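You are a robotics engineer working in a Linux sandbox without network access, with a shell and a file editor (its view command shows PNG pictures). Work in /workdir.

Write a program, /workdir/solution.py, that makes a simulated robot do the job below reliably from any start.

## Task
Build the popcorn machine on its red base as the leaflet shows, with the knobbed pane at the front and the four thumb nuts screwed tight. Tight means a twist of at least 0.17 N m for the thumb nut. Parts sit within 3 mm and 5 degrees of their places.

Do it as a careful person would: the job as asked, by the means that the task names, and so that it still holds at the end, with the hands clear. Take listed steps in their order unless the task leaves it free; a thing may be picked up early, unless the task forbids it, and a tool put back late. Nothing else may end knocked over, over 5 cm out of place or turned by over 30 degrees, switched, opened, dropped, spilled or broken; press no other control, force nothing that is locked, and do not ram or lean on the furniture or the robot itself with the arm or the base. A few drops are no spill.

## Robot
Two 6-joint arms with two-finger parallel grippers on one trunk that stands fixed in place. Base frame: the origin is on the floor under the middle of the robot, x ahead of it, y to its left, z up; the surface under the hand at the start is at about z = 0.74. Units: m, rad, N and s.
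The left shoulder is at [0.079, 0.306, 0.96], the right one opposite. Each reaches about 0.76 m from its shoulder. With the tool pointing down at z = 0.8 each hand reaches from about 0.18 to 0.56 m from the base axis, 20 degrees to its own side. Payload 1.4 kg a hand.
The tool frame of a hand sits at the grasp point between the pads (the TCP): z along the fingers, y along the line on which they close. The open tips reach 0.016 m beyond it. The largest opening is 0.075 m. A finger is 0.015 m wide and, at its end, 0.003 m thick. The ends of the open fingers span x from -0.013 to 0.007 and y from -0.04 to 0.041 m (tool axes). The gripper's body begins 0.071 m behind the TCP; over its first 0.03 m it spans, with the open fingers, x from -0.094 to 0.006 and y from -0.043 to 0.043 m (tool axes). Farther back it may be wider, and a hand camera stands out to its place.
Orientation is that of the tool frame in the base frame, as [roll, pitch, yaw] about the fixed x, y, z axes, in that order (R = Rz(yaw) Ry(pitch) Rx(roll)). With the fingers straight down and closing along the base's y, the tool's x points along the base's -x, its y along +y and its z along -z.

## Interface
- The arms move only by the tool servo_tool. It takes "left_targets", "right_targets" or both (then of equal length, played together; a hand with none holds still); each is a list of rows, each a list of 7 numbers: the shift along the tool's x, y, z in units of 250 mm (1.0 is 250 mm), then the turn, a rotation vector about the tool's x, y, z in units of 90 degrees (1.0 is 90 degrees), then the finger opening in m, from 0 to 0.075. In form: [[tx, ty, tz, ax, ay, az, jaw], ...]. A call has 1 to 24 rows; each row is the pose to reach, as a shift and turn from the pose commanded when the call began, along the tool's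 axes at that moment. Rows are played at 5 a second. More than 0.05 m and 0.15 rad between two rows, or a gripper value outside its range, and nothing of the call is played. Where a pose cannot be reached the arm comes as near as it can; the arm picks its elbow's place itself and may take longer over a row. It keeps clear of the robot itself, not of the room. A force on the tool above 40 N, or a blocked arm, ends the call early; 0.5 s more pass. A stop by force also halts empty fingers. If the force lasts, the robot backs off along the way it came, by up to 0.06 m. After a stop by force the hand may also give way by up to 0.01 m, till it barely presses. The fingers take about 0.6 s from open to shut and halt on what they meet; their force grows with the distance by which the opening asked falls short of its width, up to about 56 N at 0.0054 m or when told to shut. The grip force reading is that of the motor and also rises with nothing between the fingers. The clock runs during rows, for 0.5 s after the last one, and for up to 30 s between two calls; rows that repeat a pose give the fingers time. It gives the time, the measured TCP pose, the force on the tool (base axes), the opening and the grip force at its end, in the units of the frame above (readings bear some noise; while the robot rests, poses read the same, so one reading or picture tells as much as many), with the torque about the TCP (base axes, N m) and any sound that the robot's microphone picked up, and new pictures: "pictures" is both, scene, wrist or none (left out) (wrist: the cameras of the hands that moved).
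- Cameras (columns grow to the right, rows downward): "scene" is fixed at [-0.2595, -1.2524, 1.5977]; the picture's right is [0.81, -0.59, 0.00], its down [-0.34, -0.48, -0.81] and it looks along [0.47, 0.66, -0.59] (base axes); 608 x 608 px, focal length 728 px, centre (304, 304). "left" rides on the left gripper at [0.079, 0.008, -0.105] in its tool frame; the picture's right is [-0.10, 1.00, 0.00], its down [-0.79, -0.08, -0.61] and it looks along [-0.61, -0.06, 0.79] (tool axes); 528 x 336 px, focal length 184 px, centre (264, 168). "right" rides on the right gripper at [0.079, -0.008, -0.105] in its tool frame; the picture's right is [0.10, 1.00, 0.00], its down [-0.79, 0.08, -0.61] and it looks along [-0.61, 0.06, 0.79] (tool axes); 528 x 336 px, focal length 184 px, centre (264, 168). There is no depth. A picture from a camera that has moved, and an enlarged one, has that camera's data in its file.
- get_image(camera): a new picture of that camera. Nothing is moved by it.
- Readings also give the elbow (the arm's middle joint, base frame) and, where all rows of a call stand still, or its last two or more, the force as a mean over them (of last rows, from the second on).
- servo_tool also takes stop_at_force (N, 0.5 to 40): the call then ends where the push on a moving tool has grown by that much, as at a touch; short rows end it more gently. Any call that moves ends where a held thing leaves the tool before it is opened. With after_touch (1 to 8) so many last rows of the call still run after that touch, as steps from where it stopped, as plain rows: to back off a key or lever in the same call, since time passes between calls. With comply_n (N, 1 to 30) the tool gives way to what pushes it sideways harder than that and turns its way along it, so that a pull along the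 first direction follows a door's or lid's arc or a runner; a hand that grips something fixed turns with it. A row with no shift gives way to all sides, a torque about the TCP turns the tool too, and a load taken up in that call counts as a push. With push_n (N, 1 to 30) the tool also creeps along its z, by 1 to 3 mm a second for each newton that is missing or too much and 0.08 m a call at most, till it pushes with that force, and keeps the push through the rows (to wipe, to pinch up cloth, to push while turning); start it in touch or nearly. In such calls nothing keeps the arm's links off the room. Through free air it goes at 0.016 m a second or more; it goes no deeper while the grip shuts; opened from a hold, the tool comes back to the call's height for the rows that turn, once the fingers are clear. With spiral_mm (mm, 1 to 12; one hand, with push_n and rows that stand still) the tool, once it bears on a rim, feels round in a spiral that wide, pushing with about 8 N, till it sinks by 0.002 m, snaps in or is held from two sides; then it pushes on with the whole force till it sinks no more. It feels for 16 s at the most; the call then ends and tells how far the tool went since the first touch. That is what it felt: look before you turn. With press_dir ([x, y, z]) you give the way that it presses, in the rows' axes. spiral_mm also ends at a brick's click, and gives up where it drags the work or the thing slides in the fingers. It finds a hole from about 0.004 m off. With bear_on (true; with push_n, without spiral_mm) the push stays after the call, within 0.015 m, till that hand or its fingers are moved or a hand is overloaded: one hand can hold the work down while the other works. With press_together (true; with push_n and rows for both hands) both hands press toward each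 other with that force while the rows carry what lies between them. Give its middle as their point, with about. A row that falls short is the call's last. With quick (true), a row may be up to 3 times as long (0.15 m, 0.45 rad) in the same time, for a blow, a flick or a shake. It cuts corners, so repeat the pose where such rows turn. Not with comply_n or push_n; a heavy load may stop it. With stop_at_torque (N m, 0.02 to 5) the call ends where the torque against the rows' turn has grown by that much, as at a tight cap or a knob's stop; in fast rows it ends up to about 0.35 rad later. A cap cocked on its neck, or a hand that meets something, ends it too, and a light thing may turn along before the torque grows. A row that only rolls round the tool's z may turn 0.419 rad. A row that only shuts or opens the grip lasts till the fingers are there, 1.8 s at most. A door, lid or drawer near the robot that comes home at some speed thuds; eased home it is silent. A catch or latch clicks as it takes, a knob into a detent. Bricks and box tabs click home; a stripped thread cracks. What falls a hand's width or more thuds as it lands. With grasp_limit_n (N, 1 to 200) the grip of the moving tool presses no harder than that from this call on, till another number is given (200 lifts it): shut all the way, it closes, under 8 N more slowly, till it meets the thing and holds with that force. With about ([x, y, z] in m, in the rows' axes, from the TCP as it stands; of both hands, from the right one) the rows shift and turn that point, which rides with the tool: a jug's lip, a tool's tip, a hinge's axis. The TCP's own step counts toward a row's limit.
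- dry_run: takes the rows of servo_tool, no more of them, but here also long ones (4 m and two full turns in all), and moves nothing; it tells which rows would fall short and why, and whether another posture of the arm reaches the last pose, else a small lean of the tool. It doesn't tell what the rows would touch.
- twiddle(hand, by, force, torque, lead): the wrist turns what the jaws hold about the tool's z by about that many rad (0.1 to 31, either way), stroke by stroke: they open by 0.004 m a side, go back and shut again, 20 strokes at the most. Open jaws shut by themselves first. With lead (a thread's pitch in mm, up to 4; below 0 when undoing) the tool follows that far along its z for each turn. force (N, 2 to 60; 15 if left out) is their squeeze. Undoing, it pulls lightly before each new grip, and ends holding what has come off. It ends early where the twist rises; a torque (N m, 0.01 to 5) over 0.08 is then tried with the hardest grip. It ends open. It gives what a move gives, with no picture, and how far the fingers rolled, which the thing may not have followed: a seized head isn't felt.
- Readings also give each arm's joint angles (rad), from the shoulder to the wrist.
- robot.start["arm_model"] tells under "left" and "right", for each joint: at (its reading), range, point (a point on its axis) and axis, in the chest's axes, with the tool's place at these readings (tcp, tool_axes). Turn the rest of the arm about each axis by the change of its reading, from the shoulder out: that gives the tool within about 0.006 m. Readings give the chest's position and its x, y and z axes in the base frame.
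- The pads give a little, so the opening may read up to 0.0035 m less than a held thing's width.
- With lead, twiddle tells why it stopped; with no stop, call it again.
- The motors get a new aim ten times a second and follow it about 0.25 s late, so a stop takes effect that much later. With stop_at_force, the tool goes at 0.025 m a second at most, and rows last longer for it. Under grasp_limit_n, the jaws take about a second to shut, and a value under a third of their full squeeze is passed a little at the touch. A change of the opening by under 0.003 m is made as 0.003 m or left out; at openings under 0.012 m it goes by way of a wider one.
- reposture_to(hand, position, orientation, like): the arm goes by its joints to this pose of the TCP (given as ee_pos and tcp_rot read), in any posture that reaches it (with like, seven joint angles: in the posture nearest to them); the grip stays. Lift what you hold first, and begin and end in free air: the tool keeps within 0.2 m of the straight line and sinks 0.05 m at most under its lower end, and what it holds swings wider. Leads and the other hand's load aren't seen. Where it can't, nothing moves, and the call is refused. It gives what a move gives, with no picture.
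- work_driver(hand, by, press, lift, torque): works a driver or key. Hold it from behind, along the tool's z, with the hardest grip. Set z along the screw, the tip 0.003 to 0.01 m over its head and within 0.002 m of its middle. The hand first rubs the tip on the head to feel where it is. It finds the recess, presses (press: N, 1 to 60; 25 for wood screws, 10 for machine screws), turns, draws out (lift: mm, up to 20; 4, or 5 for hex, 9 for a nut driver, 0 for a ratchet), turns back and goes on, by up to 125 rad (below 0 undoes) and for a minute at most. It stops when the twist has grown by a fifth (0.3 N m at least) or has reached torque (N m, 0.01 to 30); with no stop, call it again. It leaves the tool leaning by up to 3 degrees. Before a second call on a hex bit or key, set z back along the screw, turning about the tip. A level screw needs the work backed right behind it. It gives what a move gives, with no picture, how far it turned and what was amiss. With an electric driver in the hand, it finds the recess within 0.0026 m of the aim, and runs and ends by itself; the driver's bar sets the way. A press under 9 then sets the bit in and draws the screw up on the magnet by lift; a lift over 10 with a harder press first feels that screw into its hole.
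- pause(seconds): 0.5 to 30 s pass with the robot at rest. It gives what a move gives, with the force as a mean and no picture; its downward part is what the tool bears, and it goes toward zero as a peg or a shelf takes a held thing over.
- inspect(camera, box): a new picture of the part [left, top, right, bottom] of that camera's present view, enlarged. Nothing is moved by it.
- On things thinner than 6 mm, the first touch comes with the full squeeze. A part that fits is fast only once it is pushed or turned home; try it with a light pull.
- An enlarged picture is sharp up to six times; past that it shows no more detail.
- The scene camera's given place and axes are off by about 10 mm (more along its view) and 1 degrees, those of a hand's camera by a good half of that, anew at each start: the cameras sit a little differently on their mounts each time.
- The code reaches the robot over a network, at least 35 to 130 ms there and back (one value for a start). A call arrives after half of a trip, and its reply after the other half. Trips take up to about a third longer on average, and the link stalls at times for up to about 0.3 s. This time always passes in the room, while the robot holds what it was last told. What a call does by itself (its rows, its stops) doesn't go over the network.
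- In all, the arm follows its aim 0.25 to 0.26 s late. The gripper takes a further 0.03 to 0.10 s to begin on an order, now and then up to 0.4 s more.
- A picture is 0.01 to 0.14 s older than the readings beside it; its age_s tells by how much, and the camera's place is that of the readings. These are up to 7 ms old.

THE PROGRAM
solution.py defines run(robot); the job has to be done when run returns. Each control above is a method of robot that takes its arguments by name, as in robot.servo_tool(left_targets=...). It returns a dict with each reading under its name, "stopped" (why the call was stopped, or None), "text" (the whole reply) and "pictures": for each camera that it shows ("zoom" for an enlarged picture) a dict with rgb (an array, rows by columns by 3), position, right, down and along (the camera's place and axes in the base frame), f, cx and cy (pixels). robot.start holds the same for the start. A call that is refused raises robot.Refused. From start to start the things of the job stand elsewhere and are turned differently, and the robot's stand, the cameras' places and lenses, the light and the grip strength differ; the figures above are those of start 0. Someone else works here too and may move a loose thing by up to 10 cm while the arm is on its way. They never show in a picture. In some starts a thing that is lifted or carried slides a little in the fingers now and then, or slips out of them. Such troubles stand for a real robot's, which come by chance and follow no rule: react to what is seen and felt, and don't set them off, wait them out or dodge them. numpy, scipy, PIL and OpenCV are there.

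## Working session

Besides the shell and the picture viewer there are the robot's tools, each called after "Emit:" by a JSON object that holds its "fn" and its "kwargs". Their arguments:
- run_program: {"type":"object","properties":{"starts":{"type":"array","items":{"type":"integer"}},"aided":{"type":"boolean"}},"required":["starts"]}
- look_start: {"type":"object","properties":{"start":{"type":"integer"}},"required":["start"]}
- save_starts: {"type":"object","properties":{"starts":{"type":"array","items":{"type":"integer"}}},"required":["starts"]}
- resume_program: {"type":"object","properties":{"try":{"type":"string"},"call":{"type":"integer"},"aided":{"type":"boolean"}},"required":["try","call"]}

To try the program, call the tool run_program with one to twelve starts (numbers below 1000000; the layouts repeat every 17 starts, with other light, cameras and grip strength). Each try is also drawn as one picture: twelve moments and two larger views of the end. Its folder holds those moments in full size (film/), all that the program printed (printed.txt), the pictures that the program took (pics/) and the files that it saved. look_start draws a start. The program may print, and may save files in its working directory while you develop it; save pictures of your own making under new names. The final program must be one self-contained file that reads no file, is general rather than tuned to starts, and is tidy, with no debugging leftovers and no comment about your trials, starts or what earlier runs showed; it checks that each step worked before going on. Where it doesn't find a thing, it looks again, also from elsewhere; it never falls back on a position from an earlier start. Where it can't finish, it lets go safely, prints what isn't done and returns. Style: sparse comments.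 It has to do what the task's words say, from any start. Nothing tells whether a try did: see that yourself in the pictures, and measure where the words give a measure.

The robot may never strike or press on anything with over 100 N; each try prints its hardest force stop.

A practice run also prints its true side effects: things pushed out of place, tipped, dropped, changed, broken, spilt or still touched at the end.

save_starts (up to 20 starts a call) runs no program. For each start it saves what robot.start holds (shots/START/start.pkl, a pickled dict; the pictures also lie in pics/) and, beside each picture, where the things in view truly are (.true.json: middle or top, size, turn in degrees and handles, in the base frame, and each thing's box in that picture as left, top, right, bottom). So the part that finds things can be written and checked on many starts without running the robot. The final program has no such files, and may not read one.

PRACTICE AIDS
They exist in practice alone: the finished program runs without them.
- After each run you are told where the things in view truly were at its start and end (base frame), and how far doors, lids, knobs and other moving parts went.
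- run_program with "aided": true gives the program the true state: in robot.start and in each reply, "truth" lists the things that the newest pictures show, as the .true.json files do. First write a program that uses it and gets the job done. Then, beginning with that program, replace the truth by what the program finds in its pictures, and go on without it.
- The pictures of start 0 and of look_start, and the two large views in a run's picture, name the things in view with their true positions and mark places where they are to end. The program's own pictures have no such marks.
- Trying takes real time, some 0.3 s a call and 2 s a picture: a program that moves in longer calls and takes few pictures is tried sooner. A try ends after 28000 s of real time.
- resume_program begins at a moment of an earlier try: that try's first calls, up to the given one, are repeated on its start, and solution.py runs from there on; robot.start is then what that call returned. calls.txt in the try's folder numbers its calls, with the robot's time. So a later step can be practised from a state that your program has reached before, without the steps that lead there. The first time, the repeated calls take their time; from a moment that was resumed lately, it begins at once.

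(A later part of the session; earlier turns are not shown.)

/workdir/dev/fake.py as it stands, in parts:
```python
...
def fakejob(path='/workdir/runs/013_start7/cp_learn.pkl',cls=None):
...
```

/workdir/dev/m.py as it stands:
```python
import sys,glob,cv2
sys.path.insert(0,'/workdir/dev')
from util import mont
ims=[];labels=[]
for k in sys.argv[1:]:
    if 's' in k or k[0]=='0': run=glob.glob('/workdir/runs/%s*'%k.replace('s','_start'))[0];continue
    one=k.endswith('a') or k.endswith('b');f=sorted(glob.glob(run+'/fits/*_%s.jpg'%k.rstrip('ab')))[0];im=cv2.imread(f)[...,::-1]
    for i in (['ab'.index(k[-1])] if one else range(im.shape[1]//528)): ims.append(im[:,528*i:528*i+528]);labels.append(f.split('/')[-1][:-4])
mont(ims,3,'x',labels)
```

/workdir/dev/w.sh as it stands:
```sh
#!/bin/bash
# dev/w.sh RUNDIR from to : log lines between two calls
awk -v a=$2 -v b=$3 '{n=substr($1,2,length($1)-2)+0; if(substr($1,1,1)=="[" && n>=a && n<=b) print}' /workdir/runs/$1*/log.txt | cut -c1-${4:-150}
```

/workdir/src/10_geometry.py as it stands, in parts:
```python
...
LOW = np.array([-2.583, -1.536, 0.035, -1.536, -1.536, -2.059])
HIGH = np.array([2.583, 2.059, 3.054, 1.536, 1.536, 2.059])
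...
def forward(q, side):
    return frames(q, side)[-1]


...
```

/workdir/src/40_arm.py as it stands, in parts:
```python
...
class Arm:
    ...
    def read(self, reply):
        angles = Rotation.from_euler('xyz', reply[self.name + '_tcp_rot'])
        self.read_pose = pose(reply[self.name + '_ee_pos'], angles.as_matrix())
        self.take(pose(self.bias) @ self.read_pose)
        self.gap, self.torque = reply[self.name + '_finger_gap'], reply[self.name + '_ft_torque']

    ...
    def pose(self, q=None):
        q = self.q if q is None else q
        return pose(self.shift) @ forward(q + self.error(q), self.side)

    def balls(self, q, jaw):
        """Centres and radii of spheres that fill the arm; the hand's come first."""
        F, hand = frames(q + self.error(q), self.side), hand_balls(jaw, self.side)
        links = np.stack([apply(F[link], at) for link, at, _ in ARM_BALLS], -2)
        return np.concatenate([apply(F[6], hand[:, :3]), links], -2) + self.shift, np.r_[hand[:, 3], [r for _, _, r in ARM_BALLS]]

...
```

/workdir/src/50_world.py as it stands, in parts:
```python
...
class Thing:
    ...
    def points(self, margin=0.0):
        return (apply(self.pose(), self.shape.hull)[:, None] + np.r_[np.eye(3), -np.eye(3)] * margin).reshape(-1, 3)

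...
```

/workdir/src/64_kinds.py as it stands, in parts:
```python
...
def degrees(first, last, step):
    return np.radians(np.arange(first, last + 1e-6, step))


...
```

View /workdir/tmp/x.png

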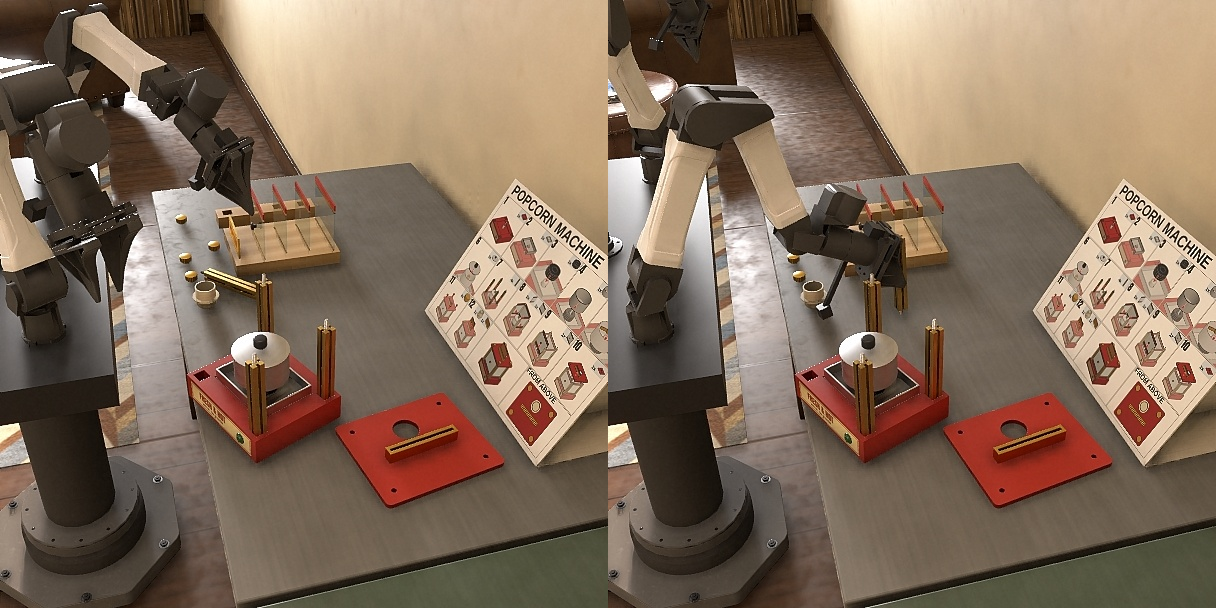

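```bash
cd /workdir && python dev/m.py 034s29 167 169 170 171 2>&1 | tail -3; python - <<'E'
exec(open('/workdir/dev/fake.py').read())
np.set_printoptions(precision=1,suppress=True,linewidth=220)
job=fakejob('/workdir/runs/034_start29/cp_trouble_0596.pkl')
a=job.right
print('offset deg',np.degrees(a.offset),'shift',a.shift*1000,'give',a.give*1000,'table',job.table)
print('pose',a.pose()[:3,3]*1000,'fwd',forward(a.q,-1)[:3,3]*1000, np.degrees(a.q))
t=a.held;print(t.pose()[:3,3]*1000,t.points()[:,2].min())
c,r=a.balls(a.q,a.gap);print((c[:,2]-r).min(), c[np.argmin(c[:,2]-r)])
print(np.degrees(LOW),np.degrees(HIGH))
E
cat src/70_scene.py
```

```text
offset deg [-0.3 -0.5  0.2 -1.6 -0.3 -0.2] shift [-3.7 -2.3  1.7] give [-0.   0.5  1.1  3.8  2.9 -0. ] table 0.7384354084311082
pose [ 492.8 -197.2  820.7] fwd [ 494.9 -193.8  815.1] [ 14.2  27.1 137.6 -44.1   1.6   1.1]
[ 502.2 -194.8  755.7] 0.7554280425703735
0.7697729989579472 [ 0.4 -0.2  0.8]
[-148.  -88.    2.  -88.  -88. -118.] [148. 118. 175.  88.  88. 118.]
# ---------------------------------------------------------------- learning the scene

def viewpoints(arm, target, distance, heading, pitch, roll):
    """Tool poses from which the camera sees the target beside the fingers."""
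    R = tool(np.zeros(3), heading, pitch, roll)[..., :3, :3]
    return pose(target - R @ (-np.sin(0.3), 0, np.cos(0.3)) * distance[:, None] - R @ arm.mount[:3, 3], R)


def bearing(arm, point):
    return np.arctan2(*(point - shoulder(arm.side))[1::-1])


class Scene(World):
    """Calibrates the arms and finds the parts."""

    def add(self, name, T):
        thing = Thing(name, KINDS[name].shape, T)
        thing.kind = KINDS[name]
        self.things.append(thing)
        return thing

    def named(self, name):
        return [thing for thing in self.things if thing.name == name]

    def rest(self, arm):
        q = inverse(tool(shoulder(arm.side) + (0.12, 0.2 * arm.side, 0.1), 1.03 * arm.side, 0.5), arm.side)[0]
        if norm(q - arm.q) > 0.1:
            self.travel(arm, q)

    def sweep(self, arm, shift=0.0):
        """Pictures of the table from above, on this arm's side."""
        pictures, (width, height) = [], arm.view_size()
        if arm.jaw < OPEN and not arm.held:
            arm.grip(OPEN)
        for heading in np.array((-0.15, -0.9) if arm is self.left else (-0.7, -0.1, 0.55)) + shift:
            for r, z, pitch in ((0.26, 1.0, 0.05), (0.32, 1.1, 0.45)):
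                p = shoulder(arm.side) * (1, 1, 0) + turn(2, heading) @ (r, 0, z)
                T = tool(p + np.arange(0, 0.12, 0.02)[:, None] * Z, heading, pitch + np.arange(6) * 0.12)
                q, room = inverse(T, arm.side)
                usable = np.flatnonzero((room > 0.03) & (self.clearance(arm, q, OPEN) > 0.025))
                if len(usable):
                    self.travel(arm, q[usable[0]])
                    pictures += [arm.photo([left * width, 0, (left + 0.5) * width, height / 2]) for left in (0.04, 0.46)]
        return pictures

    def finger_pictures(self, arm):
        width, height = arm.view_size()
        pictures = []
        for jaw in (0, OPEN):
            arm.grip(jaw, 7)
            pictures.append(arm.photo([0.3 * width, 0.3 * height, 0.7 * width, 0.7 * height]))
        return pictures

    def circle_round(self, arm, T, count=10):
        """Pictures of the base from postures that differ as much as they can."""
        draw, target = self.random.uniform, T[:3, 3]
        q, room = arm.joints(viewpoints(arm, target, draw(0.24, 0.42, 3000), bearing(arm, target) + draw(-1.3, 1.3, 3000),
                                        draw(-0.2, 0.9, 3000), draw(-2, 2, 3000)))
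        q = q[room > 0.15][:300]
        q = q[self.clearance(arm, q, OPEN) > 0.03]
        chosen, pictures = list(q[:1]), []
        while 0 < len(chosen) < count:
            chosen.append(q[norm((q[:, None] - chosen) * (3, 1, 1, 1, 1.3, 0.7), axis=2).min(1).argmax()])
        while chosen:
            try:
                self.travel(arm, chosen.pop(int(norm(arm.q - chosen, axis=1).argmin())))
                pictures.append(arm.close_up(target + grid((-0.12, 0.12), (-0.12, 0.12), (-0.02, 0.02)).T))
            except Trouble:
                continue
        self.rest(arm)
        return pictures

    def calibrate(self, T, mounts):
        """Work out both arms' errors from views of the base; gives the base's pose and those views."""
        arms, shape = [self.left, self.right], KINDS['base'].shape
        pictures = [picture for arm in arms for picture in self.circle_round(arm, T)]
        for spread, reach in ((spread_of(20, 40), 100), (spread_of(4, 10), 30), (spread_of(3, 10), 15)):
            sightings = []
            for picture in pictures:
                picture.place()
                seen, score, information, _ = fit([(shape, picture, hand_screen(picture))], T, spread, reach)
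                if score > 0.5:
                    sightings.append((picture, seen, information))
            if len(sightings) < 6:
                raise Trouble('the base was not seen often enough')
            T, misfits = solve_arms(arms, mounts, sightings, T, self.table)
        if min(sum(p.arm is arm and m < 6 for (p, _, _), m in zip(sightings, misfits)) for arm in arms) < 7:
            raise Trouble('the views of the base disagree')
        return T, pictures

    def facing(self, T, pictures):
        """The base's pose, turned so that the label is at its front."""
        redness = []
        for way in (1, -1):
            points, scores = apply(T, grid((-70, -40, 30, 75), [-83.5 * way], (-10, -36)).T * MM), [0.5]
            for picture in pictures:
                picture.place()
                if unit(picture.T[:3, 3] - points.mean(0)) @ T[:3, 1] * way < -0.15:
                    seen = picture.shows(points, hand_screen(picture))
                    scores += list(colour_scores(picture, picture.project(points)[None])[0, seen, 0])
            redness.append(np.mean(scores))
        return T @ upright((0, 0, 0), PI * (redness[0] > redness[1]))

    def learn(self):
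        arms, mounts = (self.left, self.right), {}
        self.things = [Thing('unseen', Shape().block(700, 1800, 0, 190), pose((0.6, 0, self.table)))]
        for arm in arms:
            self.rest(arm)
        for attempt in range(3):
            pictures = []
            for arm in arms:
                own = self.sweep(arm, 0.15 * attempt * (-1) ** attempt)
                arm.grey, pictures = table_grey(own, self.table), pictures + own
                mount, score = find_mount(self.finger_pictures(arm))
                if score > 0.6:
                    arm.mount = mounts[arm] = mount
                self.rest(arm)
            unseen, self.things = self.things, []
            try:
                T = Survey(self, [p for p in pictures if p.arm is self.right]).find(KINDS['base'], ROUGH)[1]
                self.things = unseen
                if T is None:
                    raise Trouble('the base was not found')
                T, views = self.calibrate(T, mounts)
                self.table, self.things = T[2, 3] - BASE_TOP, []
                self.base = self.add('base', self.facing(T, pictures + views))
                self.take_stock(Survey(self, pictures))
                return
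            except Trouble as trouble:
                print('Looking again:', trouble)
                self.things = unseen
        raise Trouble('not all parts were found')

    def take_stock(self, survey):
        for name, rack, level, slots in RACKS:
            whole = Shape(rack.period).add(rack)
            for kind, at in slots:
                whole.add(KINDS[kind].shape, pose(np.array(at) * MM))
            score, T = survey.find(Kind(whole, level / MM, 0, (None, None)))
            if score < 0.2:
                raise Trouble('the %s was not found' % name)
            self.things.append(Thing(name, rack, T))
            for kind, at in slots:
                self.add(kind, T @ pose(np.array(at) * MM))
        self.fence_leaflet(survey)
        for name in ('roof', 'pan', 'pot', 'lid', 'heater', 'cup', 'stirrer', 'nut', 'nut', 'nut', 'nut'):
            score, T = survey.find(KINDS[name])
            if score < 0.25:
                raise Trouble('the %s was not found' % name)
            self.add(name, T)
        parts = [thing for thing in self.things if thing.kind]
        self.table_edge = min(apply(part.pose(), part.shape.hull)[:, 0].min() for part in parts) - 0.01

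    def fence_leaflet(self, survey):
        """The leaflet on its stand shows as a large, pale, printed patch at the back."""
        layers = survey.map(0.008)
        pale = (layers[..., 2 + COLOURS.index('cream')] > 0.7) & (survey.cells[..., 0] > 0.55)
        pale = cv2.morphologyEx(cv2.morphologyEx(np.uint8(pale), cv2.MORPH_OPEN, np.ones((3, 3))), cv2.MORPH_CLOSE, np.ones((9, 9)))
        count, labels, stats, _ = cv2.connectedComponentsWithStats(pale)
        patches = [labels == k for k in range(1, count) if stats[k, cv2.CC_STAT_AREA] * CELL ** 2 > 0.012 and stats[k, cv2.CC_STAT_WIDTH] * CELL > 0.25]
        for patch in sorted(patches, key=lambda patch: -norm(layers[patch, :2], axis=1).sum()):
            points = survey.cells[patch]
            front, (right, left) = np.percentile(points[:, 0], 2), np.percentile(points[:, 1], (1, 99))
            fence = Thing('leaflet', Shape(), pose((front, (left + right) / 2, self.table)))
            for k in range(4):
                fence.shape.block(200, (left - right) / MM, 0, 70 + 60 * k, (100 + 25 * k, 0))
            log('leaflet', fence.pose()[:3, 3] * 1000, round(norm(layers[patch, :2], axis=1).sum()), min(fence.distance(thing.points()).min() for thing in self.things))
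            if min(fence.distance(thing.points()).min() for thing in self.things) > 0:
                return self.things.append(fence)
```

View /workdir/tmp/x.png

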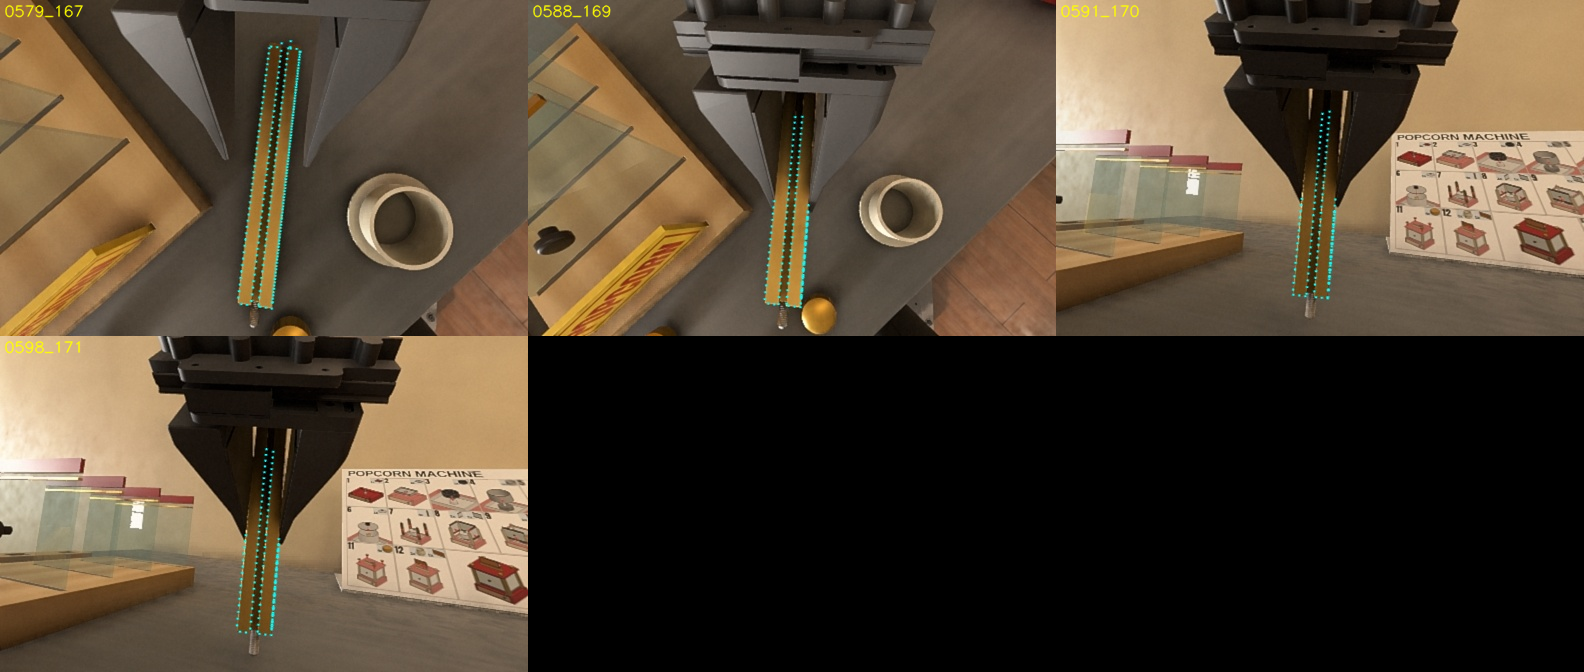

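```bash
cd /workdir && cat src/60_survey.py src/62_search.py; grep -n "def post_shape" -A16 src/20_shapes.py; grep -n "def stud_shape" -A5 src/20_shapes.py;  grep -n "def nut_shape" -A10 src/20_shapes.py; grep -n "def sign_shape" -A10 src/20_shapes.py; grep -n "def roof_shape" -A14 src/20_shapes.py
```

```text
# ---------------------------------------------------------------- calibration

def whitener(covariance):
    return np.linalg.inv(np.linalg.cholesky(covariance))


def find_mount(pictures):
    """The camera's place on the hand, from pictures of the shut and the open fingers."""
    for picture in pictures:
        picture.T = picture.arm.given_mount
    views = [(finger_edges(picture.jaw), picture, ()) for picture in pictures]
    T, score = fit(views, np.eye(4), spread_of(7, 12), 70)[:2]
    return inv(T) @ pictures[0].T, score


def solve_arms(arms, mounts, sightings, base, table):
    """Joint errors and camera mounts that make all sightings of the base agree; gives its pose and the misfits."""
    terms = []
    for picture, T, information in sightings:
        J = jacobian(picture.q, picture.arm.side)
        J[:, :3] += np.cross(J[:, 3:], T[:3, 3] - picture.tool[:3, 3])
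        covariance = 1.5 * np.linalg.inv(information + np.eye(6) * 1e4) + J.T @ J * 0.001 ** 2 + np.eye(6) * 0.0001 ** 2
        terms.append((inv(picture.T) @ T, whitener(covariance)))
    seen, weights = map(np.array, zip(*terms))
    q = np.array([picture.q for picture, _, _ in sightings])
    owner = np.array([arms.index(picture.arm) for picture, _, _ in sightings])
    level = upright((*base[:2, 3], table + BASE_TOP), yaw_of(base))

    def misfits(x):
        out = np.zeros((len(q), 6))
        for k, (arm, own) in enumerate(zip(arms, x[6:].reshape(len(arms), -1))):
            arm.offset, arm.mount, arm.give = own[:6], nudge(arm.given_mount, own[6:12]), GIVE + own[12:18]
            arm.shift = own[18:] + (forward(arm.first, arm.side) - forward(arm.first + arm.offset, arm.side))[:3, 3]
            mine = owner == k
            if mine.any():
                out[mine] = diff(arm.pose(q[mine]) @ arm.mount @ seen[mine], nudge(level, x[:6]))
        return (weights @ out[..., None])[..., 0]

    def residuals(x):
        out = misfits(x)
        out = [(out / np.sqrt(1 + (out ** 2).sum(1, keepdims=True) / 40)).ravel(), x / spread]
        for arm in arms:
            if arm in mounts:
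                out.append(diff(inv(arm.mount @ inv(mounts[arm])), np.eye(4)) / ([0.0006, 0.0003, 0.0008] + [0.005, 0.004, 0.006]))
        return np.concatenate(out)

    each = np.r_[12, 10, 10, 45, 30, 45, [6] * 3, [10] * 3, 500 * GIVE + 0.01, 5, 5, 3] * MM
    spread = np.r_[0.1, 0.1, 0.002, 3e-4, 3e-4, 0.5, np.tile(each, len(arms))]
    x = least_squares(residuals, np.zeros(len(spread)), x_scale=spread, max_nfev=30).x
    return nudge(level, x[:6]), norm(misfits(x), axis=1)


# ---------------------------------------------------------------- finding things on the table

CELL = 0.0025
AREA = np.array([(0.16, -0.84), (0.86, 0.54)])
LYING = spread_of((10, 10, 1.5), (6, 6, 150))
TUMBLED = spread_of((10, 10, 8), (80, 80, 200))
ROUGH = spread_of((20, 20, 15), (40, 40, 150))


def table_grey(pictures, table):
    points = grid(np.arange(0.3, 0.7, 0.01), np.arange(-0.6, 0.4, 0.01), [table]).T
    colours = np.concatenate([p.sample(p.project(points)[None])[0][p.shows(points, hand_screen(p))] for p in pictures])
    return np.median(colours[np.ptp(colours, axis=1) < 0.35 * colours.max(1)], 0)


class Survey:
    """Pictures of the table, seen as maps of edges and colours at any height."""

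    def __init__(self, world, pictures):
        self.world, self.pictures, self.maps = world, pictures, {}
        for picture in pictures:
            picture.place()
        self.cells = np.stack(np.meshgrid(*(np.arange(*span, CELL) for span in AREA.T), indexing='ij'), -1)

    def map(self, level):
        if level not in self.maps:
            points = np.dstack([self.cells, np.full(self.cells.shape[:2], self.world.table + level)])
            total, weights = 0, 1e-6
            for picture in self.pictures:
                coarse = points[::4, ::4]
                seen = picture.shows(coarse.reshape(-1, 3), hand_screen(picture)).reshape(coarse.shape[:2])
                seen = cv2.resize(cv2.erode(np.uint8(seen), np.ones((2, 2))), points.shape[1::-1], interpolation=cv2.INTER_NEAREST)
                pixels = picture.project(points)
                weight = np.float32(seen / norm(points - picture.T[:3, 3], axis=-1) ** 4)[..., None]
                total = total + weight * np.dstack([edge_field(picture.sample(pixels), 1), colour_scores(picture, pixels)])
                weights = weights + weight
            self.maps[level] = np.float32(total / weights)
        return self.maps[level]

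    def propose(self, shape, level, count):
        """Upright poses at which the shape's edges and colours at that level fit the map best."""
        lines = shape.lines[(abs(shape.lines[..., 2] - level) < 0.0035).all(1)]
        lengths = norm(lines[:, 1] - lines[:, 0], axis=1)
        index = np.repeat(np.arange(len(lines)), 1 + (lengths / CELL).astype(int))
        share = (np.arange(len(index)) - np.searchsorted(index, index) + 0.5) / np.bincount(index)[index]
        points = lines[index, 0] + share[:, None] * (lines[index, 1] - lines[index, 0])
        spots = shape.spots[abs(shape.spots[:, 2] - level) < 0.022]
        radius = norm(np.r_[points, spots[:, :3]][:, :2], axis=1).max()
        half, layers = int(radius / CELL) + 2, self.map(level)
        best, best_yaw = np.full(layers.shape[:2], -1.0), np.zeros(layers.shape[:2])
        for yaw in np.arange(0, shape.period + 1e-6, min(0.2, 0.009 / radius)):
            R, kernel = turn(2, yaw), np.zeros((2 * half + 1, 2 * half + 1, layers.shape[2]), np.float32)
            along = unit(lines[index, 1] - lines[index, 0]) @ R.T
            i, j = (np.round((points @ R.T)[:, :2] / CELL).astype(int) + half).T
            np.add.at(kernel[..., :2], (i, j), doubled(along * (1, -1, 0)) * 2 / len(points))
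            i, j = (np.round((spots[:, :3] @ R.T)[:, :2] / CELL).astype(int) + half).T
            np.add.at(kernel, (i, j, 2 + spots[:, 3].astype(int)), 1 / len(spots))
            response = sum(cv2.filter2D(layers[..., k], -1, kernel[..., k], borderType=cv2.BORDER_CONSTANT)
                           for k in range(layers.shape[2]) if kernel[..., k].any())
            best_yaw[response > best] = yaw
            best = np.maximum(best, response)
        return [upright((*self.cells[i, j], self.world.table), best_yaw[i, j]) for j, i in peaks_of(best, count, 9)]

    def judge(self, shape, T, thing=None, spread=LYING, count=3):
        """The pose fitted in the pictures that show the place best, and how well it looks there."""
        points, ranked = apply(T, shape.hull[::max(1, len(shape.hull) // 40)]), []
        for picture in self.pictures:
            if picture.shows(points).mean() > 0.4:
                screens = hand_screen(picture) + self.world.screens(picture.arm, thing)
                ranked.append((picture.shows(points, screens).mean() ** 2 / norm(picture.T[:3, 3] - T[:3, 3]), picture, screens))
        results = []
        for worth, picture, screens in sorted(ranked, key=lambda item: -item[0])[:count]:
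            view = (shape, picture, screens)
            fitted, score = fit([view], T, spread, 50 if spread is ROUGH else 12)[:2]
            results.append((score * colour_match(view, fitted), worth, fitted))
        if not results:
            return 0.0, T
        score = np.average([r[0] for r in results], weights=[r[1] + 1e-6 for r in results])
        return score, max(results, key=lambda r: r[0] * r[1])[2]

    def find(self, kind, spread=LYING, thing=None, fall=None):
        """The likeliest place where a thing of this kind stands, or lies after a fall, as (score, pose)."""
        found, rest = [], pose(kind.floor * Z) if fall is None else fall
        outline = Shape(2 * PI if abs(rest[2, 2]) < 0.9 else kind.shape.period).add(kind.shape, rest)
        long = fall is not None and kind.level > 0.1
        turns = 1 if outline.period < 2 * PI else 2 if long or fall is None else 6
        for T in self.propose(outline, kind.level if fall is None else outline.hull[:, 2].max() - 0.003, 30):
            middle = apply(T, [(0, 0, 0.008 + 0.02 * long)])
            if len(found) < 5 * turns and all(other.distance(middle)[0] > 0.004 for other in self.world.things if other is not thing):
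                found += [self.judge(kind.shape, T @ upright((0, 0, 0), 2 * PI * k / turns) @ rest, thing, spread) for k in range(turns)]
        return max(found, key=lambda r: r[0], default=(0.0, None))

    def locate(self, thing):
        """Put a thing where and how the pictures show it; False if they do not."""
        found = [self.find(thing.kind, thing=thing), *(self.find(thing.kind, TUMBLED, thing, fall) for fall in thing.kind.falls)]
        log('locate', thing.name, [(round(score, 2), T is not None and diff(T, thing.pose())[:3] * 1000) for score, T in found])
        # A nut that is upside down shows all the edges of an upright one, and more.
        score, T = max(found, key=lambda r: r[0] and r[0] * (1.2 if r[1][2, 2] < -0.9 else 1))
        if score > 0.25:
            thing.put(T)
        return score > 0.25

167:def post_shape(a=20, h=157, groove=4.3, deep=5, top=174, stud=6):
168-    face = Shape()
169-    edge = [(a / 2, groove / 2), (a / 2, a / 2), (groove / 2, a / 2)]
170-    for x, y in edge:
171-        face.path([(x, y, 0), (x, y, h)])
172-    face.path([(*p, h) for p in [(a / 2 - deep, groove / 2)] + edge + [(groove / 2, a / 2 - deep)]])
173-    face.path([(*p, 0) for p in edge]).paint('gold', grid([a / 2], (-6, 6), (60, 100, 140)).T)
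174-    shape = Shape(PI / 2).block(a, a, 0, h).block(stud, stud, h, top, opaque=False).outline(stud, h, stud, top - 2).ring(stud - 2, top)
175-    for k in range(4):
176-        shape.add(face, upright((0, 0, 0), k * PI / 2))
177-    return shape.paint('gold', circle(18, h, 4) @ turn(2, PI / 4))
178-
179-
180-def stud_shape(d=5.9, z=7.4, tip=3.9, h=9):
181-    shape = Shape().cone(d, -1, d, z).cone(d, z, tip, h).ring(tip, h)
182-    return shape.paint('steel', circle(d, 4)).paint('steel', circle(2, h, 4))
183-
180:def stud_shape(d=5.9, z=7.4, tip=3.9, h=9):
181-    shape = Shape().cone(d, -1, d, z).cone(d, z, tip, h).ring(tip, h)
182-    return shape.paint('steel', circle(d, 4)).paint('steel', circle(2, h, 4))
183-
184-
185-def pane_shape(a, knob=False, t=3, h=129):
201:def nut_shape(d=24.6, z0=4, z1=14.3, collar=17.1, hole=6.4, h=17.8):
202-    shape = Shape().cone(d, z0, d, z1).ring(d, z0).ring(d, z1).cone(collar, 0, collar, z0).ring(collar, 0).ring(hole, 0)
203-    shape.paint('gold', circle(12, 0, 6))
204-    return shape.drum(d, z1, 10, h - 0.5).paint('gold', circle(14, h - 1, 6)).paint('gold', circle(d, 9))
205-
206-
207-def cup_shape(d=40.5, h=42, inner=36, flange=53.2, f0=18.3, f1=21):
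208-    shape = Shape().cone(d - 1, f1, d, h).ring(d, h).ring(inner, h).cone(flange, f0, flange, f1).ring(flange, f0).ring(flange, f1)
209-    return shape.drum(d - 3, 0, d - 1, f0).paint('cream', circle(38, h)).paint('cream', circle(d, 32))
210-
211-
197:def sign_shape(a=110, t=4, h=62):
198-    return Shape(2 * PI).box(a, t, 0, h).paint('gold', grid((-45, -15, 15, 45), [0], [h - 4]).T)
199-
200-
201-def nut_shape(d=24.6, z0=4, z1=14.3, collar=17.1, hole=6.4, h=17.8):
202-    shape = Shape().cone(d, z0, d, z1).ring(d, z0).ring(d, z1).cone(collar, 0, collar, z0).ring(collar, 0).ring(hole, 0)
203-    shape.paint('gold', circle(12, 0, 6))
204-    return shape.drum(d, z1, 10, h - 0.5).paint('gold', circle(14, h - 1, 6)).paint('gold', circle(d, 9))
205-
206-
207-def cup_shape(d=40.5, h=42, inner=36, flange=53.2, f0=18.3, f1=21):
156:def roof_shape(a=202, b=172, t=8, hole=8, cup=42, cy=36, ha=118, hb=16, hy=-10, h=28, sa=111, sb=5):
157-    shape = Shape(2 * PI).block(a, b, 0, t).ring(cup, t, (0, cy))
158-    for z, i in itertools.product((0, t), (-1, 1)):
159-        shape.path([(i * a / 2, 9 - b / 2, z), (i * a / 2, b / 2 - 9, z)])
160-        shape.path([(9 - a / 2, i * b / 2, z), (a / 2 - 9, i * b / 2, z)])
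161-    for at in SOCKETS:
162-        shape.ring(hole, t, at)
163-    shape.box(ha, hb, t, h, (0, hy)).rect(sa, sb, h, (0, hy)).paint('gold', grid((-45, -15, 15, 45), (hy - 5, hy + 5), [h]).T)
164-    return shape.paint('red', grid((-85, -45, 45, 85), (-75, -45, 45, 75), [t]).T)
165-
166-
167-def post_shape(a=20, h=157, groove=4.3, deep=5, top=174, stud=6):
168-    face = Shape()
169-    edge = [(a / 2, groove / 2), (a / 2, a / 2), (groove / 2, a / 2)]
170-    for x, y in edge:
```

```bash
cd /workdir && sed -n 1,150p src/30_vision.py
```

```text
# ---------------------------------------------------------------- pictures

def spread_of(shift, angle):
    """The covariance of a pose, from how far it may be shifted (mm) and turned (mrad) along each axis."""
    return np.diag(np.r_[np.ones(3) * shift, np.ones(3) * angle] * MM) ** 2


def unhidden(points, eye, screens):
    seen = np.ones(len(points), bool)
    for shape, T, grow in screens:
        back = inv(T)
        seen[seen] = ~shape.hides(apply(back, points[seen]), apply(back, eye), grow)
    return seen


def hand_screen(picture, grow=0.003):
    return [(hand_solids(picture.jaw), picture.tool, grow)]


class Picture:
    """A hand camera's picture, with what is known of the hand that took it."""

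    def __init__(self, data, arm):
        self.rgb, self.f, self.arm = data['rgb'], data['f'], arm
        self.centre = np.array([data['cx'], data['cy']]) - 0.5
        self.size = np.array(self.rgb.shape[1::-1])
        self.q, self.jaw = arm.q.copy(), arm.gap
        self.smooth = cv2.GaussianBlur(self.rgb.astype(np.float32), (0, 0), 0.7)
        self.place()

    def place(self):
        self.tool = self.arm.pose(self.q)
        self.T = self.tool @ self.arm.mount

    def project(self, points):
        local = apply(inv(self.T), points)
        return self.centre + self.f * local[..., :2] / np.maximum(local[..., 2:], MM)

    def shows(self, points, screens=()):
        pixels = self.project(points)
        seen = (pixels > 3).all(1) & (pixels < self.size - 4).all(1)
        seen[seen] = unhidden(points[seen], self.T[:3, 3], screens)
        return seen

    def sample(self, pixels):
        pixels = pixels.astype(np.float32)
        return cv2.remap(self.smooth, pixels[..., 0], pixels[..., 1], cv2.INTER_LINEAR, borderMode=cv2.BORDER_REPLICATE)


def edge_points(shape, T, picture, screens, spacing=5):
    """Visible points on the shape's edges: places, pixels and the edges' normals in the picture."""
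    ends = apply(T, shape.segments(apply(inv(T), picture.T[:3, 3])))
    pixels = picture.project(ends)
    along = pixels[:, 1] - pixels[:, 0]
    ahead = (apply(inv(picture.T), ends)[..., 2] > 0.01).all(1)
    counts = np.minimum(norm(along, axis=1), 3000) * ahead / spacing
    total = np.r_[0, np.cumsum(counts)]
    marks = np.arange(0.5, total[-1])
    index = np.searchsorted(total, marks) - 1
    share = ((marks - total[index]) / counts[index])[:, None]
    points = ends[index, 0] + share * (ends[index, 1] - ends[index, 0])
    seen = picture.shows(points, [(shape, T, -0.12 * MM), *screens])
    along = unit(along[index[seen]])
    return points[seen], picture.project(points[seen]), np.c_[-along[:, 1], along[:, 0]]


def edge_candidates(picture, pixels, normals, reach):
    """Offsets and strengths of the picture's edges across each model edge."""
    steps = np.arange(-reach - 1, reach + 2)
    across = pixels[:, None] + steps[:, None] * normals[:, None]
    along = np.c_[normals[:, 1], -normals[:, 0]][:, None]
    left, middle, right = (picture.sample(across + k * along) for k in (-1.5, 0, 1.5))
    profile = (left + middle + right) / 3
    slope = norm(profile[:, 2:] - profile[:, :-2], axis=2) / 2
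    askew = (norm(right - left, axis=2)[:, 2:-2] / 3 / (slope[:, 1:-1] + 1)) ** 2
    before, here, after = slope[:, :-2], slope[:, 1:-1], slope[:, 2:]
    peaks = np.where((here > before) & (here >= after), here, 0)
    offsets = steps[2:-2] + 0.5 * (before - after) / np.minimum(before + after - 2 * here, -1e-6)
    best = np.argsort(-peaks, 1)[:, :6]
    peaks, offsets, askew = (np.take_along_axis(a, best, 1) for a in (peaks, offsets, askew))
    return offsets.clip(-reach, reach), peaks ** 2 / (peaks ** 2 + 20) * (1 + peaks / 100) / (1 + 4 * askew)


def edge_jacobian(picture, T, points, normals):
    local = apply(inv(picture.T), points)
    depth = local[:, 2:]
    rate = np.c_[normals, -(normals * local[:, :2]).sum(1, keepdims=True) / depth] * picture.f / depth @ picture.T[:3, :3].T
    return np.c_[rate, np.cross(points - T[:3, 3], rate)]


def soft_match(misses, strengths, sigma):
    weights = strengths * np.exp(-0.5 * (misses / sigma) ** 2)
    total = weights.sum(1)
    return (weights * misses).sum(1) / (total + 1e-9), total / (total + 0.25) / (4 * max(sigma, 0.7) ** 2)


def refine(views, T, prior, spread, reaches=(12, 5, 3)):
    """Fit a pose to the edges in views of (shape, picture, screens); gives pose, score and the edges' normal equations."""
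    stiffness = np.linalg.inv(spread)
    for reach in reaches:
        found = []
        for shape, picture, screens in views:
            points, pixels, normals = edge_points(shape, T, picture, screens)
            if len(points):
                found.append((edge_jacobian(picture, T, points, normals), *edge_candidates(picture, pixels, normals, reach + 2)))
        if not found:
            return T, 0.0, np.zeros((6, 6)), np.zeros(6)
        J, offsets, strengths = map(np.concatenate, zip(*found))
        step, home = np.zeros(6), diff(prior, T)
        for sigma in np.geomspace(reach / 2, max(reach / 6, 0.6), 8):
            miss, weight = soft_match(offsets - (J @ step)[:, None], strengths, sigma)
            weight *= min(1, 80 / len(weight))
            information = J.T @ (J * weight[:, None])
            step += np.linalg.solve(information + stiffness, J.T @ (weight * miss) + stiffness @ (home - step))
        T = nudge(T, step)
    hits = (strengths.clip(0, 1) * np.exp(-0.5 * ((offsets - (J @ step)[:, None]) / 0.8) ** 2)).max(1)
    # Each degree of freedom counts alike in the score, however few edges pin it down.
    share = np.linalg.det(np.linalg.solve(J.T @ J + 2 * stiffness, J.T @ (J * hits[:, None]) + 2 * stiffness * hits.mean()))
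    return T, abs(share) ** (1 / 6) * len(hits) / (len(hits) + 5), information, stiffness @ diff(T, prior)


def edge_field(image, blur):
    """Edge directions as doubled angles, nearly free of contrast."""
    gx, gy = cv2.Sobel(image, -1, 1, 0) / 8, cv2.Sobel(image, -1, 0, 1) / 8
    xx, xy, yy = (gx * gx).sum(2), (gx * gy).sum(2), (gy * gy).sum(2)
    return cv2.GaussianBlur(np.dstack([xx - yy, 2 * xy]) / (xx + yy + 60)[..., None], (0, 0), blur)


def doubled(normals):
    return np.c_[normals[:, 0] ** 2 - normals[:, 1] ** 2, 2 * normals[:, 0] * normals[:, 1]].astype(np.float32)


def peaks_of(response, count, window):
    response = response.astype(np.float32)
    rows, columns = np.nonzero(response == cv2.dilate(response, np.ones((window, window))))
    best = np.argsort(-response[rows, columns])[:count]
    return np.c_[columns[best], rows[best]]


def shifted(view, T, spread, reach, count=3):
    """Poses near T at which the shape's edges, slid across the picture, fit best."""
    shape, picture, screens = view
    points, pixels, normals = edge_points(shape, T, picture, screens)
    if len(points) < 8:
        return []
    field = np.pad(edge_field(picture.smooth, 2), ((reach, reach), (reach, reach), (0, 0)))
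    side = 2 * reach + 1
    response = sum(field[v:v + side, u:u + side] @ n for (u, v), n in zip(pixels.round().astype(int), doubled(normals)))
    J = edge_jacobian(picture, T, points, normals)
    solve = np.linalg.solve(J.T @ J / len(J) + 4 * np.linalg.inv(spread), J.T @ normals / len(J))
```

```bash
cd /workdir && dev/w.sh 034_start31 2005 2175 170 | grep -v "CHECKP\|leans" | cut -c1-170 | head -120
```

```text
[2005] gap sign 3.2
[2010] view left 0.47 0.96 0.0 0.05
[2014]    fit 2014_835 roof/r 0.74 0.85 [-1.7 -1.1  1.5 -0.  -0.8 -2.7]
[2016]    fit 2016_836 roof/l 0.73 0.77 [ 5.2  2.3 -0.6 -1.3 -0.5  2.3]
[2016]    fit 2016_837 sign/l 0.67 0.98 [-3.3 -0.  -1.3  1.3  1.7 -0.9]
[2016]    sight [-1.  -1.5  0.6  1.2 -0.1 -0.4] [-0.7  3.5 -1.   1.8  4.8 -1.3] [ 4.4  1.8 -0.9 -1.4 -1.7  2.5]
[2019]    fit 2019_838 roof/r 0.69 0.33 [-0.4  0.9  0.9 -2.6 -0.7  0.2]
[2021]    fit 2021_839 roof/l 0.70 0.80 [ 5.1  1.9 -0.1  0.1 -0.5  1.4]
[2021]    fit 2021_840 sign/l 0.78 0.99 [ 0.5 -1.7 -1.9 -5.7  0.4  2.5]
[2021]    sight [-0.3  0.7 -0.4 -1.2 -0.2  0.1] [-0.7 -2.2 -1.2 -5.6 -4.2  3.9] [ 5.1  1.6 -0.3 -0.1 -0.7  1.8]
[2021] hover [ 1.4 -4.6 -0.5 -9.4  1.7  3.2]
[2021]   slot -1 0.12 1
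[2024]    fit 2024_841 roof/r 0.00 0.03 [ 1.  -0.7  1.2 -0.4 -2.3 10.2]
[2026]    fit 2026_842 roof/l 0.68 0.84 [ 5.3  2.6  1.1 -0.7 -1.   2.8]
[2026]    fit 2026_843 sign/l 0.76 1.00 [ 1.5 -2.5 -1.1 -2.2  3.5  1.9]
[2026]    sight [ 1.3  1.4 -0.3  1.3  0.3  0.3] [ 1.7 -1.6 -1.1 -2.3  0.   1.1] [ 3.8  0.9  0.4 -0.4 -0.6  1.3]
[2026] hover [ 3.6 -0.6 -0.7  9.9 -2.4 -4.1]
[2029]    fit 2029_844 roof/r 0.00 0.03 [-2.1 -0.4  0.8 -2.9 -3.4  1.7]
[2031]    fit 2031_845 roof/l 0.72 0.82 [ 3.9  1.4  1.3 -0.4 -1.1  1.6]
[2031]    fit 2031_846 sign/l 0.82 1.00 [ 1.6 -1.4 -0.5 -3.2  1.   4.7]
[2031]    sight [ 0.6  0.6 -0.1  0.3 -0.1  0.1] [ 0.8 -1.5 -0.3 -1.7 -2.8  2. ] [ 3.3  0.7  0.7 -0.2 -0.7  1.3]
[2031] hover [ 1.8 -1.7 -2.6 -0.6 -2.7  2.7]
[2034]    fit 2034_847 roof/r 0.00 0.08 [-3.8  3.   0.8 -0.9  1.4  7.9]
[2036]    fit 2036_848 roof/l 0.73 0.82 [ 3.2  0.9  1.4 -0.1 -1.2  1.2]
[2036]    fit 2036_849 sign/l 0.80 1.00 [ 1.6 -0.6 -0.1  0.8  1.6  5.6]
[2036]    sight [ 0.3  0.3 -0.1  0.2 -0.   0.1] [ 0.5 -0.2 -0.2 -0.1 -1.9  1.7] [ 2.9  0.8  1.   0.1 -0.8  1.3]
[2036] hover [ 1.8 -0.8 -1.6 -0.2 -3.   4.5]
[2039]    fit 2039_850 roof/r 0.00 0.08 [-4.9  3.   1.5  9.3  3.6 -7.9]
[2041]    fit 2041_851 roof/l 0.76 0.81 [ 2.9  0.6  1.4 -0.1 -1.   1.1]
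[2041]    fit 2041_852 sign/l 0.84 1.00 [ 1.3  0.1 -0.4  2.3  2.   6.8]
[2041]    sight [0.2 0.  0.1 0.1 0.  0. ] [ 0.1 -0.3 -0.1  0.7  0.2  0.5] [ 2.7  0.8  0.9 -0.  -0.8  1.4]
[2041] hover [ 0.7 -0.7  1.   1.5  9.8 -4.5]
[2042]   catch 0.0 0.2 [ 0.7  0.2 -1.3] [0.3 0.5 0.4]
[2043]   catch 0.3 1.4 [ 0.4  1.4 -1.5] [ 0.4  0.8 -1.6]
[2044]   catch 0.6 2.0 [ 0.3  2.  -1.6] [ 0.2  1.5 -1.4]
[2045]   catch 0.9 4.7 [-0.6  4.7 -1.6] [ 1.6  0.4 -1.6]
[2046]   catch 1.2 9.0 [-1.   9.  -5.2] [ 1.4 -0.7 -1.1]
[2047]   slot -1 0.12 -1
[2050]    fit 2050_853 roof/r 0.00 0.04 [-1.8 -4.   1.2 -1.7 -2.8  0. ]
[2052]    fit 2052_854 roof/l 0.76 0.84 [ 2.   0.5  2.   0.1 -1.4  0.7]
[2052]    fit 2052_855 sign/l 0.79 1.00 [ 1.1  0.2 -0.2 -0.1  2.1  6.9]
[2052]    sight [ 0.1 -0.   0.2  0.1 -0.2 -0. ] [-0.2 -0.6 -0.4 -1.9  0.6 -0.8] [ 2.   0.7  1.3  0.  -0.8  1.3]
[2052] hover [-0.8  0.8  0.6  3.6  3.  -4.3]
[2053]   catch 0.0 -1.7 [ 1.   1.7 -1.4] [ 1.9 -1.8 -1. ]
[2054]   catch 0.3 -2.5 [-0.8  2.5 -1.8] [-0.2  0.2 -1.8]
[2055]   catch 0.6 -2.2 [-0.2  2.2 -1.9] [ 2.2 -2.8 -3. ]
[2056]   catch 0.9 -2.0 [ 0.  2. -2.] [ 1.4 -2.9 -3.6]
[2057]   catch 1.2 -2.0 [ 0.2  2.  -1.8] [ 1.  -3.  -3.9]
[2058]   catch 1.5 -1.3 [ 0.4  1.3 -1.6] [ 0.4 -3.  -4.3]
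[2059]   catch 1.8 3.3 [ 0.6 -3.3 -1.7] [-0.5 -1.9 -3.8]
[2060]   catch 2.1 11.2 [ -0.2 -11.2  -1.8] [ 0.2 -2.7 -3.9]
[2061]   slot -1 0.12 1
[2065]    fit 2065_856 roof/r 0.00 0.03 [-1.7 -3.8  1.  -0.  -1.4  3.1]
[2067]    fit 2067_857 roof/l 0.74 0.85 [ 2.2  0.5  1.8  0.1 -0.9  0.6]
[2067]    fit 2067_858 sign/l 0.82 1.00 [0.7 0.1 0.  1.2 3.6 6.5]
[2067]    sight [ 0.4  0.1 -0.1 -0.1  0.2 -0. ] [0.5 0.4 0.  1.6 0.9 1.3] [ 1.8  0.5  1.3 -0.  -0.5  1.2]
[2067] hover [-0.4 -1.3 -3.2 -7.7  5.3 -2.8]
[2070]    fit 2070_859 roof/r 0.00 0.06 [-4.  -1.7  1.5  2.8 -0.1  0.1]
[2072]    fit 2072_860 roof/l 0.75 0.80 [ 2.3  0.3  1.9 -0.1 -0.8  1.2]
[2072]    fit 2072_861 sign/l 0.83 0.99 [ 1.3  0.5 -0.1  1.4  0.9  7.9]
[2072]    sight [ 0.  -0.2  0.1  0.   0.   0. ] [ 0.1 -0.7 -0.3  0.3  0.1 -0.5] [ 2.3  0.8  1.4 -0.  -0.6  1.5]
[2072] hover [ 0.6  0.3  1.6  2.3 -1.5  1.8]
[2073]   catch 0.0 1.7 [-0.3  1.7 -1.5] [ 0.9 -0.2  0.5]
[2074]   catch 0.3 1.7 [ 0.1  1.7 -1.8] [ 3.  -2.1 -1.8]
[2075]   catch 0.6 2.4 [ 0.8  2.4 -1.6] [ 2.7 -0.8 -2. ]
[2076]   catch 0.9 2.8 [ 1.3  2.8 -1.8] [ 1.5  0.1 -2.8]
[2077]   catch 1.2 9.3 [-3.9  9.3 -7.8] [ 1.4  0.1 -0.4]
[2078]   slot -1 0.12 -1
[2081]    fit 2081_862 roof/r 0.00 0.03 [-2.7 -3.4  1.1 -0.4 -1.9  1.6]
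[2083]    fit 2083_863 roof/l 0.75 0.88 [ 2.3  0.7  2.1 -0.  -0.9  1.1]
[2083]    fit 2083_864 sign/l 0.82 1.00 [ 1.3 -0.1 -0.1 -0.3  1.6  7.8]
[2083]    sight [ 0.1  0.1  0.1 -0.  -0.1  0. ] [ 0.2 -0.2  0.2 -0.4 -0.6 -0.1] [ 2.2  0.8  1.4  0.  -0.6  1.5]
[2083] hover [-0.8 -0.6 -1.6 -8.5  4.7 -3.4]
[2084]   catch 0.0 -1.2 [ 1.   1.2 -1.9] [ 0.4 -1.4 -2. ]
[2085]   catch 0.3 -2.1 [ 0.8  2.1 -1.9] [-1.9  1.3 -2.5]
[2086]   catch 0.6 -2.2 [ 0.8  2.2 -1.9] [-2.4  1.8 -3.2]
[2087]   catch 0.9 -2.0 [ 0.9  2.  -1.9] [-3.8  2.4 -3.3]
[2088]   catch 1.2 -0.1 [-0.5  0.1 -1.8] [-1.4  1.2 -2.1]
[2089]   catch 1.5 5.4 [-1.3 -5.4 -1.5] [ 0.9 -2.2 -2.8]
[2090]   catch 1.8 12.8 [ -0.8 -12.8  -1.6] [ 0.9 -3.  -4. ]
[2092] TROUBLE the sign did not go in persist>install>seat:2191
[2093] direct sign 1.39
[2096] view left 0.48 0.98 0.0 0.0
[2100]    fit 2100_865 roof/r 0.71 0.86 [-4.1 -3.3  1.  -0.  -0.1 -4. ]
[2102]    fit 2102_866 roof/l 0.79 0.71 [ 5.3  2.3  0.2 -2.9 -1.9  3.2]
[2102]    fit 2102_867 sign/l 0.73 1.00 [-3.9  2.4  3.1  9.6  1.   3.3]
[2102]    sight [-2.9 -3.9 -0.1 -0.8  0.5 -0.6] [-3.   3.8  3.   6.9  4.9 -5.5] [ 3.9  1.9 -0.1 -2.  -2.   2.2]
[2105]    fit 2105_868 roof/r 0.74 0.28 [-0.1  1.1  0.7 -1.8  0.6 -1.4]
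[2107]    fit 2107_869 roof/l 0.73 0.72 [ 4.7  2.6  0.5  0.1 -2.8  3.5]
[2107]    fit 2107_870 sign/l 0.80 0.99 [-0.1 -0.2 -0.7 -4.7 -2.1  1.2]
[2107]    sight [-0.1  0.8  0.  -0.6  0.4 -0.1] [-0.  -0.1 -0.2 -5.4 -2.   0.5] [ 4.3  1.8  0.2 -0.5 -1.6  1.8]
[2107] hover [  1.    0.1   0.9   1.4 -11.8   4.6]
[2107]   slot -1 0.12 1
[2110]    fit 2110_871 roof/r 0.00 0.02 [ 1.  -0.1  1.1  0.9 -1.6  9.4]
[2112]    fit 2112_872 roof/l 0.71 0.79 [ 4.9  3.2  1.3 -0.3 -3.1  4.5]
[2112]    fit 2112_873 sign/l 0.78 0.99 [ 0.2 -1.5 -1.1 -1.7  2.2 -0.7]
[2112]    sight [ 1.6  1.2 -0.1  0.7 -0.7  0.3] [ 1.6 -0.1 -0.6 -0.9 -1.1 -0.3] [ 2.8  0.9  0.3 -0.5 -1.1  1. ]
[2112] hover [ 1.3  0.7 -1.7  3.   5.9 -5.8]
[2113]   catch 0.0 -0.6 [ 0.8 -0.6 -3.5] [-2.5  1.7 -0.7]
[2114]   catch 0.3 -0.3 [ 0.4 -0.3 -6.8] [-2.5  2.1 -1.9]
[2119]    fit 2119_874 roof/r 0.00 0.03 [ 1.7  0.8  1.3 -5.1  0.3  0.2]
[2121]    fit 2121_875 roof/l 0.68 0.84 [ 3.   1.   1.3 -1.1 -1.2  2.2]
[2121]    fit 2121_876 sign/l 0.81 1.00 [ 2.2 -1.  -6.3  1.9  0.6  1.7]
[2121]    sight [-0.3  0.1  1.5  0.3 -0.2  0.4] [ 0.  -1.6 -4.3  2.  -3.4  1. ] [ 3.5  1.  -0.7 -0.8 -1.   0.3]
[2121] hover [  3.9  -4.4  -2.   12.3 -10.1 -18. ]
[2126]    fit 2126_877 roof/r 0.00 0.06 [-0.6 -3.1  0.9  1.4  1.4 -0.6]
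[2128]    fit 2128_878 roof/l 0.72 0.77 [ 3.5  1.2  1.4 -0.9 -1.2  0.2]
[2128]    fit 2128_879 sign/l 0.83 1.00 [ 1.   0.5 -2.6  0.2  1.1  6.2]
[2128]    sight [ 0.4  0.1 -0.9  0.1  0.   0. ] [ 0.1  0.1 -1.7 -1.7  2.5  2.8] [ 3.2  1.5  0.4 -0.5 -1.   0.6]
[2128] hover [-1.3  2.7 -1.6 -1.3  6.3 10.5]
[2131]    fit 2131_880 roof/r 0.00 0.05 [-1.1 -3.1  0.8  1.2  0.2  0.2]
[2133]    fit 2133_881 roof/l 0.71 0.76 [ 3.1  1.1  1.5 -0.9 -1.1  0.5]
[2133]    fit 2133_882 sign/l 0.78 1.00 [ 1.  -0.2 -0.4  0.   1.   4.9]
[2133]    sight [ 0.5  0.3 -0.6 -0.1  0.   0. ] [ 0.7  0.3 -0.3 -0.7 -1.2  0.4] [ 2.7  1.   1.  -0.3 -0.8  0.6]
[2133] hover [-0.3  0.4  0.6 11.8  0.6 -3.2]
[2133]   second [-0.3  0.4  0.6] [-1.7  1.8 -4.3] [-1. -0. -0.] [0. 1. 0.]
[2134]   catch 0.0 0.2 [-0.2  0.2 -0.7] [ 1.2 -1.6 -3. ]
[2135]   catch 0.3 3.6 [ 0.   3.6 -1.4] [ 0.5 -0.9 -4. ]
[2136]   catch 0.6 3.9 [ 0.4  3.9 -1.5] [ 0.6  0.5 -2.2]
[2137]   catch 0.9 6.9 [-0.1  6.9 -1.7] [ 0.5  1.2 -2.5]
```

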